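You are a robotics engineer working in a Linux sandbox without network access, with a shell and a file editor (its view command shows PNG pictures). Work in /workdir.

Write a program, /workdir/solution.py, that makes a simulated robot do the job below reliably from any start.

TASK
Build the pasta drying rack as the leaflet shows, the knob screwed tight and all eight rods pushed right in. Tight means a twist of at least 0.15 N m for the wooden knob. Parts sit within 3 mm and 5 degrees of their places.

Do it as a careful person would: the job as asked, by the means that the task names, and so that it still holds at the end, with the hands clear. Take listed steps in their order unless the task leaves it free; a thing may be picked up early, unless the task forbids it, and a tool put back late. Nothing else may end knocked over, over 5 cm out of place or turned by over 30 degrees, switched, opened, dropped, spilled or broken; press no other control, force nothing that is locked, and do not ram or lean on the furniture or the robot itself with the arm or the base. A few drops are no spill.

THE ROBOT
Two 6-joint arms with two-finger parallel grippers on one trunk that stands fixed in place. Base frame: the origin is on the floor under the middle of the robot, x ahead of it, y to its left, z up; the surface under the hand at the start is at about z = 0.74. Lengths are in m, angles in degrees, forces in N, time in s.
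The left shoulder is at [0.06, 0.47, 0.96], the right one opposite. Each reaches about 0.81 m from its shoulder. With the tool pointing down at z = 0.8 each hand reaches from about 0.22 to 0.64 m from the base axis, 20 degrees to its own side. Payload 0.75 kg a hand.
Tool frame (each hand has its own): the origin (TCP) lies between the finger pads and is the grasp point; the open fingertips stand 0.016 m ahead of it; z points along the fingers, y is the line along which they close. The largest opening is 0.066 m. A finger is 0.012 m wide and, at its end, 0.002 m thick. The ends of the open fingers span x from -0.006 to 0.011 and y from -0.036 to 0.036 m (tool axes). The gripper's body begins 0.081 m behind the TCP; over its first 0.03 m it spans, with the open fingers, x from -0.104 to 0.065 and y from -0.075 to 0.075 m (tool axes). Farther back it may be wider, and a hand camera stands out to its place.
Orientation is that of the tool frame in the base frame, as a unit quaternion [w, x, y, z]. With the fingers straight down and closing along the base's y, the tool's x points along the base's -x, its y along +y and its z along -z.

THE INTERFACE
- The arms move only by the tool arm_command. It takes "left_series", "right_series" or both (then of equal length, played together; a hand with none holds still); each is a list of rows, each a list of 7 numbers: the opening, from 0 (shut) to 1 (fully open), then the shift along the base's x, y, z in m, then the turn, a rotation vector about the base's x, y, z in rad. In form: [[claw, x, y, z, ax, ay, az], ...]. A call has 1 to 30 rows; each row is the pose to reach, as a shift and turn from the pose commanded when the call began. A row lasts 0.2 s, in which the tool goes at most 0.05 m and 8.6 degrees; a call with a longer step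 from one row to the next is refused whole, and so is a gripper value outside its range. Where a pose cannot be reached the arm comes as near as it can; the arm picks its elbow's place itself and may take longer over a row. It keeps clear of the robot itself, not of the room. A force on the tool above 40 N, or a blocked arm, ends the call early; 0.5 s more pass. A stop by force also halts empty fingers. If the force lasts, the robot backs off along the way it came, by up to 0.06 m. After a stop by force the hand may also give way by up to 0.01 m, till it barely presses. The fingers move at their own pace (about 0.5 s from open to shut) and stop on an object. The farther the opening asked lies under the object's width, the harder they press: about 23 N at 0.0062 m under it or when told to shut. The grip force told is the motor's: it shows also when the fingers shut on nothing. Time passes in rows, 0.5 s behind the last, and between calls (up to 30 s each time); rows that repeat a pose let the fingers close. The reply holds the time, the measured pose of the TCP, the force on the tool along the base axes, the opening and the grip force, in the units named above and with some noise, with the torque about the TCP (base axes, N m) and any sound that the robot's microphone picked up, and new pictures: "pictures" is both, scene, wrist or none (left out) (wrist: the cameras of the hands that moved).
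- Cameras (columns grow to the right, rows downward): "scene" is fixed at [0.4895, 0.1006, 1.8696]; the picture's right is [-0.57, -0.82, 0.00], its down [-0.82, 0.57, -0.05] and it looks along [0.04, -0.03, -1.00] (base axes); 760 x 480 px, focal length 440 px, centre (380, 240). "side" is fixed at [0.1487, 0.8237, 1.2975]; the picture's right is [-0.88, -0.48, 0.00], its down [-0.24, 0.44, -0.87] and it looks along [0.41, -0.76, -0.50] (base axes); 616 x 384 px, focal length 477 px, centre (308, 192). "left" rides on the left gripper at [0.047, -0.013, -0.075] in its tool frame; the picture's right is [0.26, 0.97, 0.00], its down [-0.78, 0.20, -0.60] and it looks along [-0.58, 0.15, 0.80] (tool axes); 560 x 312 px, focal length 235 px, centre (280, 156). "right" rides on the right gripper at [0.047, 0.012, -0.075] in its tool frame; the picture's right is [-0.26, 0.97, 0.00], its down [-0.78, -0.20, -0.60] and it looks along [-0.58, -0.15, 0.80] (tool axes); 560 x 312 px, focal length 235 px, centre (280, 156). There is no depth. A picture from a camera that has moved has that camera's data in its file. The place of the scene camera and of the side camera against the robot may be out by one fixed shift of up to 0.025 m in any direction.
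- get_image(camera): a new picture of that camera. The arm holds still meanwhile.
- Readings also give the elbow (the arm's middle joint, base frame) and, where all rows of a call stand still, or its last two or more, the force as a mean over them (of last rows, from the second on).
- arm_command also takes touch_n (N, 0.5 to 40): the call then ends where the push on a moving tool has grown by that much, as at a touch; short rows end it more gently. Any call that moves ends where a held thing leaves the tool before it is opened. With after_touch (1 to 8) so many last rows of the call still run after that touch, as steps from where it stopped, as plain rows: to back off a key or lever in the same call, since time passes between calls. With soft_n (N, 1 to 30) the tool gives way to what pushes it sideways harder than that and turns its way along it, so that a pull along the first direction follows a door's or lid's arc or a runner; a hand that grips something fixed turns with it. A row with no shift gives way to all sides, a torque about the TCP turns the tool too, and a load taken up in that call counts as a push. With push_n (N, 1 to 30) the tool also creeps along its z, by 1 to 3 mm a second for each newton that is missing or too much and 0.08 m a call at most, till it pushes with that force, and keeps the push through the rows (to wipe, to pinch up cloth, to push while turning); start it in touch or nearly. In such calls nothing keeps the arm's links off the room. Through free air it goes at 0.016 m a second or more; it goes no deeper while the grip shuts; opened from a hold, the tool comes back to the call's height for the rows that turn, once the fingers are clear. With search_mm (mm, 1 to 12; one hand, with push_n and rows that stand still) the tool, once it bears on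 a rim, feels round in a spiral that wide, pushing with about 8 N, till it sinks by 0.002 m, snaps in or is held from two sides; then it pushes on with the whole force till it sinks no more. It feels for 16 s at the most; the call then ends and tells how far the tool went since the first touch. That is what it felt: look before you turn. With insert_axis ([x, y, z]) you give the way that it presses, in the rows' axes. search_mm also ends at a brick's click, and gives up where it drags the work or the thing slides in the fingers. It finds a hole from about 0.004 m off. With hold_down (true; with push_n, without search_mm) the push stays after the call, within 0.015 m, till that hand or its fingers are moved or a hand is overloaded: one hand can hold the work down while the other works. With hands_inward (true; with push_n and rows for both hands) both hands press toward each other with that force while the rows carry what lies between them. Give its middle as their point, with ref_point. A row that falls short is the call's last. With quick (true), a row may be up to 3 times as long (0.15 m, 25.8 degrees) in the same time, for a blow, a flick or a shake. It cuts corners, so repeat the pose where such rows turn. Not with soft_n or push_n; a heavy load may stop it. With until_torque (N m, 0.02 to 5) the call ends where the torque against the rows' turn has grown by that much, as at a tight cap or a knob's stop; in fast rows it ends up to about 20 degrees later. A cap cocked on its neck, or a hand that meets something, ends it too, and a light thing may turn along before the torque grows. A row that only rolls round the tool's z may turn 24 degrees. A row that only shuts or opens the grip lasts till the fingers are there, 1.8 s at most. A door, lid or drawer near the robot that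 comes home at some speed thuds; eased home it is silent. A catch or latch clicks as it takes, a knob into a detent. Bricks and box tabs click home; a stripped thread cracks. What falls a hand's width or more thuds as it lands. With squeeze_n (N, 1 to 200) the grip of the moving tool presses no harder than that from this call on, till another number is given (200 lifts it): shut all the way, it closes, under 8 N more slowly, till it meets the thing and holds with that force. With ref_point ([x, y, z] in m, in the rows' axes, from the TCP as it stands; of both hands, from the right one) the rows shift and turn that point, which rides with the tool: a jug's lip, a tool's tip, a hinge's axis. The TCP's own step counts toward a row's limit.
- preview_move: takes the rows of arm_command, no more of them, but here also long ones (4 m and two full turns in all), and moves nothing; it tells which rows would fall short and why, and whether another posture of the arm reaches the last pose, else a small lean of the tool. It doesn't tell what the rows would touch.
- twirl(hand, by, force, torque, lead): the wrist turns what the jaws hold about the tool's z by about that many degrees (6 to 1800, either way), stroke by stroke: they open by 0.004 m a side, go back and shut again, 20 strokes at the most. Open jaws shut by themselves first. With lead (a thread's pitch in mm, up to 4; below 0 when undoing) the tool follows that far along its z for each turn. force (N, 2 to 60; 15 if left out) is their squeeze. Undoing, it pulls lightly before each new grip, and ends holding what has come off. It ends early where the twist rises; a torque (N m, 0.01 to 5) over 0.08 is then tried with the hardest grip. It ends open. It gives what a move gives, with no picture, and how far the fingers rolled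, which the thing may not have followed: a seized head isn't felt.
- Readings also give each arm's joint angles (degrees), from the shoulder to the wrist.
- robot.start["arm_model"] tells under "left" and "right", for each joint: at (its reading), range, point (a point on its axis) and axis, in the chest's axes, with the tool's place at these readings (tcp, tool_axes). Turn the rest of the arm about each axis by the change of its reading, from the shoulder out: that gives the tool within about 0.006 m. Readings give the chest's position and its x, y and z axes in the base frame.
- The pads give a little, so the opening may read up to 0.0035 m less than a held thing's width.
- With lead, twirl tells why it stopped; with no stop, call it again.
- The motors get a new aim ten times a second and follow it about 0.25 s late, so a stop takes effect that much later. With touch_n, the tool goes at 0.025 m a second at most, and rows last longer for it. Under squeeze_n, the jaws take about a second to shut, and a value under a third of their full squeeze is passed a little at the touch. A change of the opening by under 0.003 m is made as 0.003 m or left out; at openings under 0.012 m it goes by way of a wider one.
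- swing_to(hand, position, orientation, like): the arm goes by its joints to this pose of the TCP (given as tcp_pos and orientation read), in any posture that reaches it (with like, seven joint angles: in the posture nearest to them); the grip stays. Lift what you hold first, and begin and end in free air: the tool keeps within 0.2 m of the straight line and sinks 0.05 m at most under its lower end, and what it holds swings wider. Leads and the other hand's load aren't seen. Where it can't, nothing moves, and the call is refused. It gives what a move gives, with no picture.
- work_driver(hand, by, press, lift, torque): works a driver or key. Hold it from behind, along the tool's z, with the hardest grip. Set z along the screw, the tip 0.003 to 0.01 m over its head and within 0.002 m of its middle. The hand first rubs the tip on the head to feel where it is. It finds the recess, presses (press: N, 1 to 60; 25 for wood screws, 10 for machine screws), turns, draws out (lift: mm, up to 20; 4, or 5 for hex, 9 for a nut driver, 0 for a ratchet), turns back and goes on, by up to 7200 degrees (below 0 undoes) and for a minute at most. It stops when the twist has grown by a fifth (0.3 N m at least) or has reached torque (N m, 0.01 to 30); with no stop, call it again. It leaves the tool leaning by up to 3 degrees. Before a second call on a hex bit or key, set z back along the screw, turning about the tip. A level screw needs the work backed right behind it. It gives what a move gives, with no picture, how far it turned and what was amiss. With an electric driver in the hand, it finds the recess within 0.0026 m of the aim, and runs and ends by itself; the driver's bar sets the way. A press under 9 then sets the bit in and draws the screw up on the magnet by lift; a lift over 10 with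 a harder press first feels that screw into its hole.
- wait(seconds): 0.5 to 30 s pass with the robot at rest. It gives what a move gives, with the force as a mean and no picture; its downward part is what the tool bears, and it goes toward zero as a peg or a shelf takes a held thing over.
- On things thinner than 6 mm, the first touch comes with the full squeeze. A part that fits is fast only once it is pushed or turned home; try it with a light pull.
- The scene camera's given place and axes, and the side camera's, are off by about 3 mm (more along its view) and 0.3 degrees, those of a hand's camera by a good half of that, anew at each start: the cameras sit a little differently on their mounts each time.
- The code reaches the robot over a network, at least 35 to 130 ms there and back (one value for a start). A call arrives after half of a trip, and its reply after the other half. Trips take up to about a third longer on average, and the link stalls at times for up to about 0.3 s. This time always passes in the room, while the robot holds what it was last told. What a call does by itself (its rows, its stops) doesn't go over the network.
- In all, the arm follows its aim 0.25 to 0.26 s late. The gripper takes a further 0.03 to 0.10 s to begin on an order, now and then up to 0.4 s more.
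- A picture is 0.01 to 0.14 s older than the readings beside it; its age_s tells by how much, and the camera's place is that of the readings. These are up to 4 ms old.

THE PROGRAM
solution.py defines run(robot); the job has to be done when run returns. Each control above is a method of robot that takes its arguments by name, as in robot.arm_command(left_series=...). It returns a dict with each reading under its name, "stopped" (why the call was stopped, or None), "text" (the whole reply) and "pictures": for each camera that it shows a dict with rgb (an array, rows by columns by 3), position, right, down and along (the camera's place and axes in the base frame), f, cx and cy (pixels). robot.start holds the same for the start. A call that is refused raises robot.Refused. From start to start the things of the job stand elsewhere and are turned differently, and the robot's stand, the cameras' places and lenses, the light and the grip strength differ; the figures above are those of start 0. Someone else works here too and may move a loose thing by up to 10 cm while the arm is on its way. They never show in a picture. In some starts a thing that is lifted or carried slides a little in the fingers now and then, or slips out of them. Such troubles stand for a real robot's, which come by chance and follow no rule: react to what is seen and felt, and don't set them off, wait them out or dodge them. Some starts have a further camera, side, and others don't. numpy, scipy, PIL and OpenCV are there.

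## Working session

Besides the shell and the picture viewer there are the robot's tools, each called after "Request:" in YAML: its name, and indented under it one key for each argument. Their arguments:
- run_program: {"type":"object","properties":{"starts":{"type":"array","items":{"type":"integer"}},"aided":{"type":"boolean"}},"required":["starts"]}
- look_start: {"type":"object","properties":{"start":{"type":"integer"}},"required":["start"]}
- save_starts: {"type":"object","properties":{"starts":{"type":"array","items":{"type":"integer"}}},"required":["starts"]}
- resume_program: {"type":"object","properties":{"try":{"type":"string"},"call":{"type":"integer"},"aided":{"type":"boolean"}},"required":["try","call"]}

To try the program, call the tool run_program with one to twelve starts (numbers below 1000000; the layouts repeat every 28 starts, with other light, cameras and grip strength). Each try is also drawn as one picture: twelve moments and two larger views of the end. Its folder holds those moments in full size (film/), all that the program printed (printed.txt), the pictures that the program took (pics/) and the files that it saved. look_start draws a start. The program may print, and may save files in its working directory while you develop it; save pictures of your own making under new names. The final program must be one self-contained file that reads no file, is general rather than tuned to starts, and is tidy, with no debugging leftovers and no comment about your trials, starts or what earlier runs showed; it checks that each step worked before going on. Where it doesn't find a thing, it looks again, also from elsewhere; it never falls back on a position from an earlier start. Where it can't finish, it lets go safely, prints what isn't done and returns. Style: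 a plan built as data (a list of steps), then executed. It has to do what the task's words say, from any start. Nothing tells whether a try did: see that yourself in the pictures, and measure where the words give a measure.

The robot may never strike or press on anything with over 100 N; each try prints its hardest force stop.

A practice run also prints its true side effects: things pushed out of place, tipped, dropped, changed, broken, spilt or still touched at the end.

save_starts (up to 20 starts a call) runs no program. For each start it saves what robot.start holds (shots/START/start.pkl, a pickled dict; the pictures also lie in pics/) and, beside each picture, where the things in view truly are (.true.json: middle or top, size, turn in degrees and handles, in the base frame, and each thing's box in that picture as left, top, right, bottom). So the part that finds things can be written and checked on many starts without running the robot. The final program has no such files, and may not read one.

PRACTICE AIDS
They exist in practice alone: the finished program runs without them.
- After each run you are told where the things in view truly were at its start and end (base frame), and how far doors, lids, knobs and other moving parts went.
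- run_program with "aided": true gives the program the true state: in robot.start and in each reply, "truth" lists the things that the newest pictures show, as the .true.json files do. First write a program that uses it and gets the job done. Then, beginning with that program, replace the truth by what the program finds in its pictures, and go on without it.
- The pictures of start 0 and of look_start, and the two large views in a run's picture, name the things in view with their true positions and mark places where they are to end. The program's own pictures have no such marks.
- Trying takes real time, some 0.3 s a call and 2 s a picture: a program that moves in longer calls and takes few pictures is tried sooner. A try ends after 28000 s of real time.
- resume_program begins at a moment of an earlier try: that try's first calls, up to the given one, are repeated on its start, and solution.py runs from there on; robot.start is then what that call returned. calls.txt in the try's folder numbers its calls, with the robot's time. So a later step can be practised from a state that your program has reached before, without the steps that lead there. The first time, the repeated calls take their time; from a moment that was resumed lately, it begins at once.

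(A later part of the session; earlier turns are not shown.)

View /workdir/runs/036_start245/film.png

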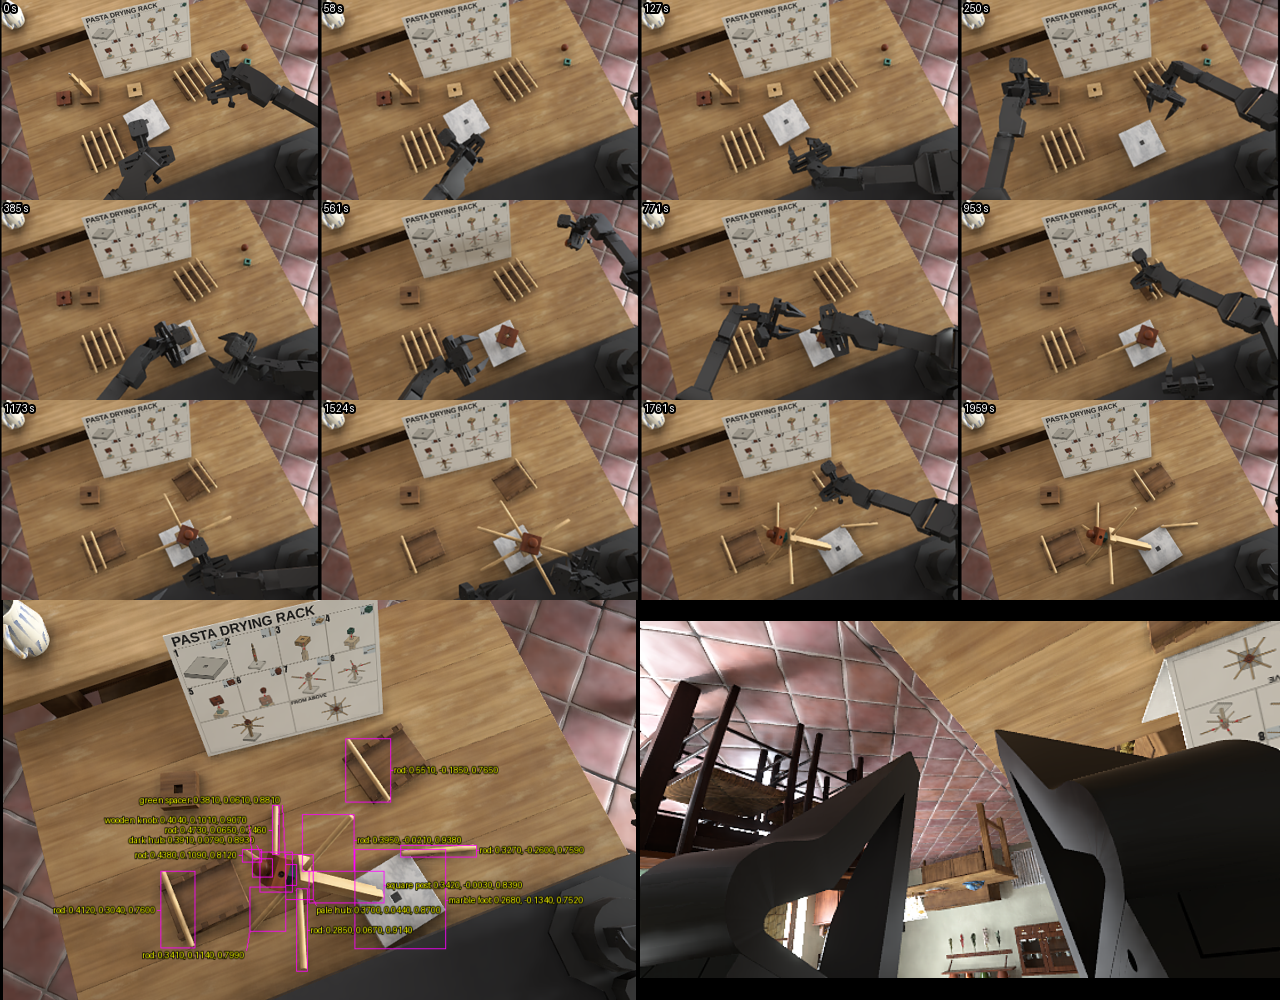

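```bash
cd /workdir; cat dev/notes.py; python3 dev/notes.py 036_start245 740 830 'locate|settle|review|search|vantage' | cut -c1-200
```

```text
# nt.py run a b [regex to drop]
import sys,re,glob
f=sorted(glob.glob(f'/workdir/runs/{sys.argv[1]}*'))[0]+'/notes.txt'; a,b=int(sys.argv[2]),int(sys.argv[3]); drop=sys.argv[4] if len(sys.argv)>4 else 'CHECKPOINT'
for l in open(f):
    m=re.match(r'\[(\d+)\]',l)
    if m and a<=int(m[1])<=b and not re.search(drop,l):
        l=re.sub(r'np\.(float64|str_)\(([^)]*)\)',r'\2',l.rstrip()); l=re.sub(r'(\d\.\d{3})\d+',r'\1',l); l=re.sub(r"[',]","",l); l=re.sub(r' +',' ',l); l=re.sub(r'(?<![\d.])(-?)0\.',r'\1.',l)
        if 'locate' in l: l=re.sub(r'(?<=\)) (spacer|post|pale hub|dark hub|foot): \(([.\d]+) (\d+) \[[^\]]*\]\)',r' \1:\2',l)
        print(l[:200])
[745] misfit 9.3 3.7 .2 26 ([.231 -.171 .998] -36.0 87) ([.315 -.08 .88] -176.0 0)
[751] enter 0 True -.0 .1 -.1 1.3 ([.246 -.157 .995] -37.0 87) ([.32 -.076 .881] -176.0 3)
[754] enter 1 True .0 .4 .1 3.0 ([.247 -.155 .996] -38.0 88) ([.32 -.075 .882] -176.0 3)
[757] enter 2 True -.9 .0 -.1 2.8 ([.248 -.155 .996] -37.0 88) ([.321 -.075 .882] -175.0 3)
[760] ends rod 7 2 .1 False
[760] misfit -17.9 7.7 2.4 -1 ([.23 -.177 .994] -35.0 87) ([.303 -.097 .881] -175.0 3)
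[769] misfit -13.9 3.8 5.6 3 ([.217 -.194 1.001] -27.0 83) ([.283 -.119 .88] -173.0 2)
[778] misfit -13.8 5.5 4.1 3 ([.209 -.21 .996] -30.0 86) ([.272 -.132 .88] -172.0 1)
[787] misfit -16.4 15.3 4.9 0 ([.202 -.226 1.002] -46.0 95) ([.339 -.022 .84] 166.0 60)
[797] enter 0 True -27.6 3.7 4.9 -19.6 ([.195 -.211 1.001] -32.0 90) ([.342 -.003 .839] 167.0 61)
[802] pushed [-26.64 5.87 7.03] -23.6 ([.202 -.201 1.001] -34.0 90) ([.342 -.003 .839] 167.0 61)
[805] pushed [-28.71 17.54 7.32] -21.3 ([.204 -.197 1.003] -30.0 89) ([.342 -.003 .839] 167.0 61)
[808] pushed [-32.91 11.82 3.23] -21.1 ([.207 -.194 1.001] -41.0 93) ([.342 -.003 .839] 167.0 61)
[811] pushed [-33.35 2.82 4.74] -19.0 ([.209 -.191 1.0] -36.0 91) ([.342 -.003 .839] 167.0 61)
[829] TROUBLE the rod 7 is not in its place
```

```bash
cd /workdir; python3 dev/notes.py 036_start245 675 762 'review|CHECK' | cut -c1-230
```

```text
[675] locate [right] 1.5 {rod 7: (.94 71 [-1.4 4.0 .1 .0 .0 .4]) rod 8: (.88 64 [-.2 3.7 .3 .0 -.0 .7])}
[675] ends rod 7 -1 .0 False
[676] settle 0 [2.57 .66 1.28]
[677] locate [right] 1.5 {rod 7: (.96 75 [-1.7 -.2 -.1 -.0 .0 -.1]) rod 8: (.74 38 [-.3 3.3 -.0 -.0 .0 .6])}
[677] ends rod 7 0 .0 False
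[678] settle 0 [-.26 .9 1.41]
[679] locate [right] .7 {rod 7: (.88 75 [-.4 -.1 -.5 -.0 .0 -.0]) rod 8: (.79 35 [-.2 2.9 -.2 -.0 .0 .5])}
[680] closed rod 7 10.6 25.2 [ 1.36 -.8 1.91] ([.561 -.259 .76] -78.0 90)
[682] locate [right] 1.0 {rod 7: (.9 40 [-.3 .8 .3 -.0 -.4 .1])}
[684] vantage left 1.1 ([.0 .0 .0] 78 10 184 .0)
[687] STOP arm_command stopped in row 9 (right hand): the held thing left the tool; the commanded pose is now the measured one
[688] TROUBLE the right arm was stopped in row 9 (right hand): the held thing left the tool; the commanded pose is now the measured one
[698] search scene [(rod 1.52 [.555 -.248 .76])]
[698] search scene [(rod 1.15 [.756 -.639 .746])]
[698] search scene [(rod 1.15 [.266 -.637 .746])]
[700] search right [(rod 1.55 [.563 -.242 .76])]
[700] fetch rod 7 .7 right [ -8.35 . -27.74] 20
[703] locate [right] 1.5 {rod 7: (.89 93 [-3.3 1.1 1.7 -1.0 1.8 -.2]) rod 8: (.82 44 [-.8 4.1 .1 -.0 .0 .6])}
[703] ends rod 7 3 .0 False
[704] settle 0 [-.46 -.02 -.61]
[705] locate [right] 1.5 {rod 7: (.91 108 [-2.1 -.9 .4 .0 -.2 -.1]) rod 8: (.66 33 [-.8 4.1 .0 -.0 .0 .6])}
[705] ends rod 7 6 .3 False
[706] settle 0 [ .92 -.09 .68]
[707] locate [right] .7 {rod 7: (.86 106 [-.4 -.1 -.3 .2 -.4 -.1]) rod 8: (.54 24 [-.6 3.2 -.6 -.0 .1 .4])}
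[708] closed rod 7 10.6 24.7 [1.62 .19 .95] ([.544 -.247 .763] -58.0 90)
[710] locate [right] 1.0 {rod 7: (.92 55 [.3 .4 .9 .1 -.4 .4])}
[712] vantage left 7.6 ([.0 .5 .0] 48 4 248 .1)
[719] locate [right left] 1 {rod 7: (.63 78 [1.7 -.1 2.2 .0 2.3 .1]) dark hub:.61 pale hub:.53 spacer:.55 post:.79 foot:.88}
[719] locate [right left] 4 {rod 7: (.68 88 [4.9 -.4 3.8 .0 .6 -.0]) dark hub:.58 pale hub:.54 spacer:.55 post:.79 foot:.88}
[719] locate [right left] 9 {rod 7: (.51 71 [-11.8 -.2 7.0 .1 2.5 .1]) dark hub:.51 pale hub:.5 spacer:.56 post:.79 foot:.88}
[719] ends rod 7 -3 .3 False
[719] misfit 27.4 16.5 .6 45 ([.22 -.192 .985] -42.0 91) ([.315 -.08 .88] -176.0 0)
[726] settle 2 [-1.12 .31 .47]
[728] locate [right left] 1 {rod 7: (.69 89 [-.6 -.1 -1.2 .1 -3.1 .1]) dark hub:.56 pale hub:.51 spacer:.56 post:.79 foot:.9}
[728] locate [right left] 4 {rod 7: (.74 97 [.7 .1 -2.8 -.0 -3.2 -.1]) dark hub:.59 pale hub:.52 spacer:.6 post:.79 foot:.89}
[728] locate [right left] 9 {rod 7: (.76 99 [4.8 .1 -4.3 -.0 -3.1 -.0]) dark hub:.59 pale hub:.5 spacer:.59 post:.79 foot:.89}
[728] misfit 21.1 9.3 3.6 38 ([.22 -.182 1.0] -41.0 90) ([.315 -.08 .88] -176.0 0)
[737] settle 2 [-1.12 -.1 -.28]
[739] locate [right left] 1 {rod 7: (.65 84 [-1.2 .4 1.0 -.3 -.8 -.9]) dark hub:.59 pale hub:.51 spacer:.61 post:.77 foot:.88}
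[739] locate [right left] 4 {rod 7: (.68 89 [-1.2 .4 2.4 -.3 -1.4 -.8]) dark hub:.57 pale hub:.5 spacer:.64 post:.78 foot:.89}
[739] locate [right left] 9 {rod 7: (.7 93 [-2.4 .0 .7 .0 -.1 -.0]) dark hub:.63 pale hub:.51 spacer:.62 post:.78 foot:.88}
[739] misfit 18.7 3.1 1.0 36 ([.221 -.182 .997] -35.0 87) ([.315 -.08 .88] -176.0 0)
[743] settle 1 [ .38 1.11 -.55]
[745] locate [right left] 1 {rod 7: (.65 90 [-.5 .1 -.0 -.1 -.5 -.2]) dark hub:.54 pale hub:.51 spacer:.6 post:.78 foot:.88}
[745] locate [right left] 4 {rod 7: (.71 96 [5.8 .0 -2.1 -.1 -.4 -.2]) dark hub:.54 pale hub:.49 spacer:.66 post:.78 foot:.88}
[745] locate [right left] 9 {rod 7: (.75 106 [5.2 -.2 -2.7 .3 .2 .7]) dark hub:.63 pale hub:.53 spacer:.67 post:.78 foot:.87}
[745] misfit 9.3 3.7 .2 26 ([.231 -.171 .998] -36.0 87) ([.315 -.08 .88] -176.0 0)
[748] settle 0 [-.19 -.41 .28]
[751] locate [right left] 2.0 {rod 7: (.69 99 [.0 -.1 .0 .2 -.9 .5]) dark hub:.64 pale hub:.68 spacer:.77 post:.77 foot:.87}
[751] enter 0 True -.0 .1 -.1 1.3 ([.246 -.157 .995] -37.0 87) ([.32 -.076 .881] -176.0 3)
[754] locate [right left] 2.0 {rod 7: (.67 96 [.0 -.0 .0 .1 -1.4 .3]) dark hub:.64 pale hub:.66 spacer:.76 post:.8 foot:.87}
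[754] locate [right left] 4.0 {rod 7: (.66 96 [.0 -.0 .0 .1 -1.4 .2]) dark hub:.64 pale hub:.64 spacer:.76 post:.79 foot:.87}
[754] enter 1 True .0 .4 .1 3.0 ([.247 -.155 .996] -38.0 88) ([.32 -.075 .882] -176.0 3)
[757] locate [right left] 2.0 {rod 7: (.67 95 [-.0 -.0 -.0 .0 -1.8 .1]) dark hub:.63 pale hub:.67 spacer:.73 post:.78 foot:.85}
[757] locate [right left] 4.0 {rod 7: (.68 98 [.0 -.1 .0 .0 -1.6 .1]) dark hub:.63 pale hub:.67 spacer:.66 post:.78 foot:.85}
[757] enter 2 True -.9 .0 -.1 2.8 ([.248 -.155 .996] -37.0 88) ([.321 -.075 .882] -175.0 3)
[760] locate [right left] 1 {rod 7: (.69 93 [-.1 -.3 -.5 .1 2.1 .2]) dark hub:.25 pale hub:.19 spacer:.15 post:.32 foot:.39}
[760] locate [right left] 4 {rod 7: (.68 80 [.3 .0 1.2 -.1 1.7 -.5]) dark hub:.52 pale hub:.32 spacer:.74 post:.61 foot:.81}
[760] locate [right left] 9 {rod 7: (.75 91 [-2.9 -.4 4.6 -.0 1.9 -.2]) dark hub:.36 pale hub:.5 spacer:.76 post:.52 foot:.83}
[760] ends rod 7 2 .1 False
[760] misfit -17.9 7.7 2.4 -1 ([.23 -.177 .994] -35.0 87) ([.303 -.097 .881] -175.0 3)
```

```bash
cd /workdir; cat dev/fits.py | head -30; cat dev/pics.py
```

```text
# fits.py run cols scale [tag | call numbers]
from load import *
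F=pickle.load(open(rundir(sys.argv[1])+'/fits.pkl','rb')); sel=sys.argv[4:]; sc=float(sys.argv[3])
sheet([cv2.resize(cv2.imdecode(np.frombuffer(b,np.uint8),1),None,fx=sc,fy=sc,interpolation=cv2.INTER_AREA) for c,t,b in F if not sel or t in sel or str(c) in sel],int(sys.argv[2]))
# pics.py run cols scale call[:camera][:x0,y0,x1,y1]...
from load import *
L=getlog(sys.argv[1]); sc=float(sys.argv[3]); ims=[]
for a in sys.argv[4:]:
    a=a.split(':'); P=L[int(a[0])][2]['pictures']
    for c,p in P.items():
        if len(a)>1 and a[1] and a[1]!=c: continue
        im=dec(p)['rgb'][...,::-1]
        if len(a)>2: x0,y0,x1,y1=map(int,a[2].split(',')); im=im[y0:y1,x0:x1]
        im=cv2.resize(im,None,fx=sc,fy=sc,interpolation=cv2.INTER_CUBIC if sc>1 else cv2.INTER_AREA); cv2.putText(im,f'{a[0]} {c}',(5,18),0,.6,(0,255,255),2); ims.append(im)
sheet(ims,int(sys.argv[2]))
```

```bash
cd /workdir; python3 dev/notes.py 036_start242 880 1150 'locate|settle|review|CHECK|ends' | cut -c1-170
```

```text
[887] enter 0 True -7.8 .5 -.4 -1.9 ([.292 -.029 1.005] -18.0 88) ([.328 .076 .88] 116.0 2)
[890] pushed [9.02 3.88 4.2 ] 7.9 ([.298 -.02 1.008] -19.0 89) ([.332 .081 .883] 116.0 4)
[893] pushed [9.26 1.35 2.11] 8.8 ([.299 -.02 1.009] -18.0 87) ([.332 .081 .883] 116.0 4)
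[896] pushed [9.76 .85 3.09] 8.3 ([.298 -.021 1.007] -20.0 88) ([.333 .08 .883] 116.0 4)
[899] pushed [8.16 1.22 1.71] 6.8 ([.298 -.021 1.008] -18.0 87) ([.332 .08 .883] 116.0 4)
[902] misfit 25.7 1.8 .2 43 ([.281 -.06 1.007] -18.0 88) ([.328 .073 .88] 116.0 0)
[911] misfit 4.7 1.9 .0 22 ([.29 -.04 1.007] -18.0 88) ([.328 .073 .88] 116.0 0)
[916] misfit 2.8 .5 .6 20 ([.292 -.04 1.007] -18.0 88) ([.328 .073 .88] 116.0 0)
[919] enter 0 True -2.4 1.3 .5 1.4 ([.296 -.026 1.008] -17.0 87) ([.33 .078 .881] 116.0 3)
[922] enter 1 True -2.3 1.0 .2 3.2 ([.298 -.025 1.008] -18.0 87) ([.331 .078 .881] 116.0 3)
[925] enter 2 True -2.1 1.5 .4 3.8 ([.299 -.024 1.008] -18.0 88) ([.332 .079 .882] 116.0 3)
[928] misfit 19.1 4.0 1.9 36 ([.289 -.058 1.009] -19.0 90) ([.328 .073 .88] 116.0 0)
[937] misfit 3.0 4.6 .4 20 ([.292 -.042 1.003] -18.0 88) ([.328 .073 .88] 116.0 0)
[948] misfit 4.2 1.5 .4 21 ([.291 -.042 1.007] -18.0 88) ([.328 .073 .88] 116.0 0)
[953] misfit 3.2 .7 .2 20 ([.291 -.041 1.007] -18.0 88) ([.328 .073 .88] 116.0 0)
[956] enter 0 True -2.0 1.2 .9 1.9 ([.296 -.027 1.007] -18.0 88) ([.33 .078 .881] 116.0 3)
[959] enter 1 True -1.3 5.9 5.4 3.3 ([.296 -.026 1.012] -18.0 88) ([.33 .078 .881] 116.0 3)
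[962] enter 2 True -3.0 .3 -.5 1.9 ([.295 -.026 1.003] -20.0 90) ([.33 .078 .881] 116.0 3)
[965] pushed [14.64 4.1 6.45] 12.1 ([.303 -.017 1.007] -19.0 90) ([.334 .083 .885] 116.0 5)
[966] TROUBLE the right hand cannot reach there
[980] vantage right 3.1 ([.0 .2] False 45 179 .0)
[987] vantage left 1.8 ([.0 .1] False 21 197 .2)
[990] TROUBLE the rod 6 is not in its place
[998] search scene [(rod 1.69 [.422 -.063 .746])]
[998] search scene [(rod 1.45 [.338 -.087 .746])]
[998] search scene [(rod 1.45 [.49 .121 .746])]
[1000] search right [(rod 1.18 [.383 -.029 .746])]
[1000] fetch rod 5 .9 right [ -7.74 -. -27.01] 10
[1008] closed rod 5 10.5 32.2 [-1.55 .01 .69] ([.445 -.33 .76] -99.0 90)
[1012] vantage left 2.1 ([.0 .2 .0] 81 16 190 .1)
[1017] misfit .2 8.4 .5 17 ([.296 -.049 1.011] -19.0 88) ([.329 .072 .88] 116.0 0)
[1023] misfit 7.0 .4 .5 24 ([.287 -.052 1.008] -19.0 88) ([.329 .072 .88] 116.0 0)
[1026] enter 0 True -9.9 1.2 .0 -5.1 ([.292 -.033 1.006] -19.0 88) ([.329 .074 .88] 116.0 1)
[1029] pushed [7.8 1.78 1.33] 5.9 ([.297 -.024 1.008] -19.0 88) ([.332 .079 .882] 116.0 3)
[1032] pushed [6.3 1.52 .33] 4.9 ([.298 -.023 1.01] -18.0 87) ([.332 .079 .882] 116.0 3)
[1035] pushed [6.16 2.01 3.33] 5.7 ([.299 -.023 1.007] -18.0 90) ([.333 .079 .882] 116.0 4)
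[1038] pushed [5.52 1.57 1.44] 3.5 ([.297 -.024 1.008] -18.0 89) ([.332 .078 .881] 117.0 3)
[1047] vantage right 3.4 ([.1 .1] False 32 219 .0)
[1053] vantage left 1.2 ([.0 .1] False 25 156 .0)
[1056] gauge rod 5 .48 2.29 104.2
[1056] gauge rod 5 .48 2.29 104.2
[1056] shortfall rod 5 [5.15 .28 1.06] False ([.241 .03 .938] 117.0 87) ([.329 .073 .99] -18.0 0)
[1059] vantage left 4.1 ([.2 .2] False 3 195 .0)
[1063] TROUBLE the rod 5 is not where it was
[1075] vantage right 3.1 ([.0 .1] False 41 221 .3)
[1082] vantage left 1.6 ([.0 .2] False 21 197 .0)
[1085] TROUBLE the rod 5 is not in its place
[1093] search scene [(rod 1.6 [.239 -.199 .746])]
[1093] search scene [(rod 1.18 [.724 .235 .746])]
[1093] search scene [(rod 1.08 [.299 .191 .746])]
[1095] search right [(rod 1.45 [.242 -.2 .746])]
[1095] fetch rod 1 .3 left [ -8.16 . -23.55] 10
[1103] closed rod 1 10.5 31.9 [1.24 .14 .46] ([.46 .391 .76] -101.0 90)
[1107] vantage right 3.1 ([.0 .0 .0] 109 41 263 .1)
[1113] misfit 26.4 4.5 2.4 44 ([.281 -.061 .991] -18.0 90) ([.329 .073 .88] 116.0 0)
[1122] misfit 5.4 1.8 .5 22 ([.289 -.041 .999] -17.0 87) ([.329 .073 .88] 116.0 0)
[1127] misfit 5.6 1.1 .4 23 ([.29 -.041 .995] -18.0 87) ([.329 .073 .88] 116.0 0)
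[1130] enter 0 True -1.5 .8 .7 1.8 ([.295 -.024 .996] -17.0 87) ([.331 .078 .881] 116.0 3)
[1133] enter 1 True -9.7 .6 -.2 -2.8 ([.297 -.021 .995] -17.0 87) ([.33 .075 .88] 116.0 1)
[1136] pushed [.6 .24 .44] 1.6 ([.3 -.01 .995] -17.0 87) ([.33 .078 .881] 116.0 3)
[1141] gauge rod 1 .9 .17 101.8
[1141] shortfall rod 1 [3.84 .19 2.32] True ([.298 -.021 .987] -20.0 92) ([.329 .072 .99] -18.0 0)
[1145] vantage right 2.5 ([.0 .2] False 41 174 .0)
[1147] gauge rod 1 .84 .48 97.7
[1147] shortfall rod 1 [-.18 .13 2.38] True ([.298 -.021 .987] -20.0 92) ([.329 .072 .99] -18.0 0)
[1147] STEP push rod 3 into the dark hub 2194.1 356
[1147] shift rod 6
[1147] TROUBLE the rod 6 is out of reach
```

```bash
cd /workdir; python3 dev/notes.py 036_start242 858 890 'review|CHECK' | cut -c1-250; python3 dev/notes.py 036_start242 1008 1026 'review|CHECK|settle' | cut -c1-250; python3 dev/fits.py 036_start242 2 1.0 916 1023
```

```text
[859] locate [right left] 1 {rod 6: (.66 77 [.7 .1 -.5 -.0 .0 -.1]) dark hub:.56 pale hub:.73 spacer:.79 post:.87 foot:.79}
[859] locate [right left] 4 {rod 6: (.67 79 [1.5 .1 -.7 -.0 -.4 -.2]) dark hub:.54 pale hub:.84 spacer:.79 post:.84 foot:.79}
[859] locate [right left] 9 {rod 6: (.65 77 [1.4 .1 -.8 -.0 -.3 -.2]) dark hub:.57 pale hub:.7 spacer:.81 post:.87 foot:.78}
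[859] misfit 5.2 1.0 .1 22 ([.285 -.049 1.006] -18.0 88) ([.328 .073 .88] 116.0 0)
[865] settle 1 [ .38 -.3 -.18]
[867] locate [right left] 1 {rod 6: (.66 76 [1.2 -.0 .2 .0 -.2 .0]) dark hub:.54 pale hub:.81 spacer:.81 post:.83 foot:.79}
[867] locate [right left] 4 {rod 6: (.67 79 [2.0 .0 -.3 -.0 -.3 -.0]) dark hub:.53 pale hub:.78 spacer:.79 post:.85 foot:.79}
[867] locate [right left] 9 {rod 6: (.7 83 [1.9 .0 -.4 -.0 -.1 -.0]) dark hub:.55 pale hub:.76 spacer:.81 post:.86 foot:.78}
[867] misfit 4.1 1.3 .5 21 ([.287 -.048 1.006] -17.0 88) ([.328 .073 .88] 116.0 0)
[873] settle 1 [.58 .22 .09]
[875] locate [right left] 1 {rod 6: (.67 79 [.4 .0 -.3 -.0 .1 -.0]) dark hub:.58 pale hub:.74 spacer:.8 post:.87 foot:.78}
[875] locate [right left] 4 {rod 6: (.66 77 [.9 .0 -.3 -.0 -.2 -.1]) dark hub:.53 pale hub:.79 spacer:.79 post:.86 foot:.78}
[875] locate [right left] 9 {rod 6: (.66 78 [1.5 .1 -.9 -.0 -.2 -.1]) dark hub:.57 pale hub:.83 spacer:.77 post:.86 foot:.77}
[875] misfit 5.4 2.9 .2 22 ([.288 -.048 1.006] -18.0 88) ([.328 .073 .88] 116.0 0)
[884] settle 2 [ 1.43 -1.44 .37]
[887] locate [right left] 2.0 {rod 6: (.69 72 [-.0 .0 .0 -.0 -.7 -.2]) dark hub:.6 pale hub:.76 spacer:.89 post:.85 foot:.78}
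[887] enter 0 True -7.8 .5 -.4 -1.9 ([.292 -.029 1.005] -18.0 88) ([.328 .076 .88] 116.0 2)
[890] locate [right left] 2.0 {rod 6: (.6 67 [.0 .1 .0 .0 -2.7 .1]) dark hub:.6 pale hub:.71 spacer:.9 post:.87 foot:.6}
[890] locate [right left] 4.0 {rod 6: (.64 71 [-.0 -.0 .0 .0 -2.1 .1]) dark hub:.61 pale hub:.73 spacer:.89 post:.86 foot:.67}
[890] pushed [9.02 3.88 4.2 ] 7.9 ([.298 -.02 1.008] -19.0 89) ([.332 .081 .883] 116.0 4)
[1008] closed rod 5 10.5 32.2 [-1.55 .01 .69] ([.445 -.33 .76] -99.0 90)
[1010] locate [right] 1.0 {rod 5: (.83 53 [.3 1.1 2.0 .1 -1.2 .4])}
[1012] vantage left 2.1 ([.0 .2 .0] 81 16 190 .1)
[1017] locate [right left] 1 {rod 5: (.7 125 [.1 -.5 2.0 -.0 -2.7 -.3]) dark hub:.69 pale hub:.57 spacer:.83 post:.04 foot:.84}
[1017] ends rod 5 -4 3.4 False
[1017] misfit .2 8.4 .5 17 ([.296 -.049 1.011] -19.0 88) ([.329 .072 .88] 116.0 0)
[1023] locate [right left] 1 {rod 5: (.71 114 [1.6 -.2 .6 .0 .1 .1]) dark hub:.68 pale hub:.58 spacer:.76 post:.08 foot:.85}
[1023] misfit 7.0 .4 .5 24 ([.287 -.052 1.008] -19.0 88) ([.329 .072 .88] 116.0 0)
[1026] locate [right left] 2.0 {rod 5: (.78 115 [.0 -.0 .0 -.0 -.1 .1]) dark hub:.62 pale hub:.59 spacer:.65 post:.42 foot:.82}
[1026] locate [right left] 4.0 {rod 5: (.49 80 [.0 .2 -.0 -.2 -5.2 -.8]) dark hub:.67 pale hub:.55 spacer:.7 post:.56 foot:.82}
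[1026] enter 0 True -9.9 1.2 .0 -5.1 ([.292 -.033 1.006] -19.0 88) ([.329 .074 .88] 116.0 1)
```

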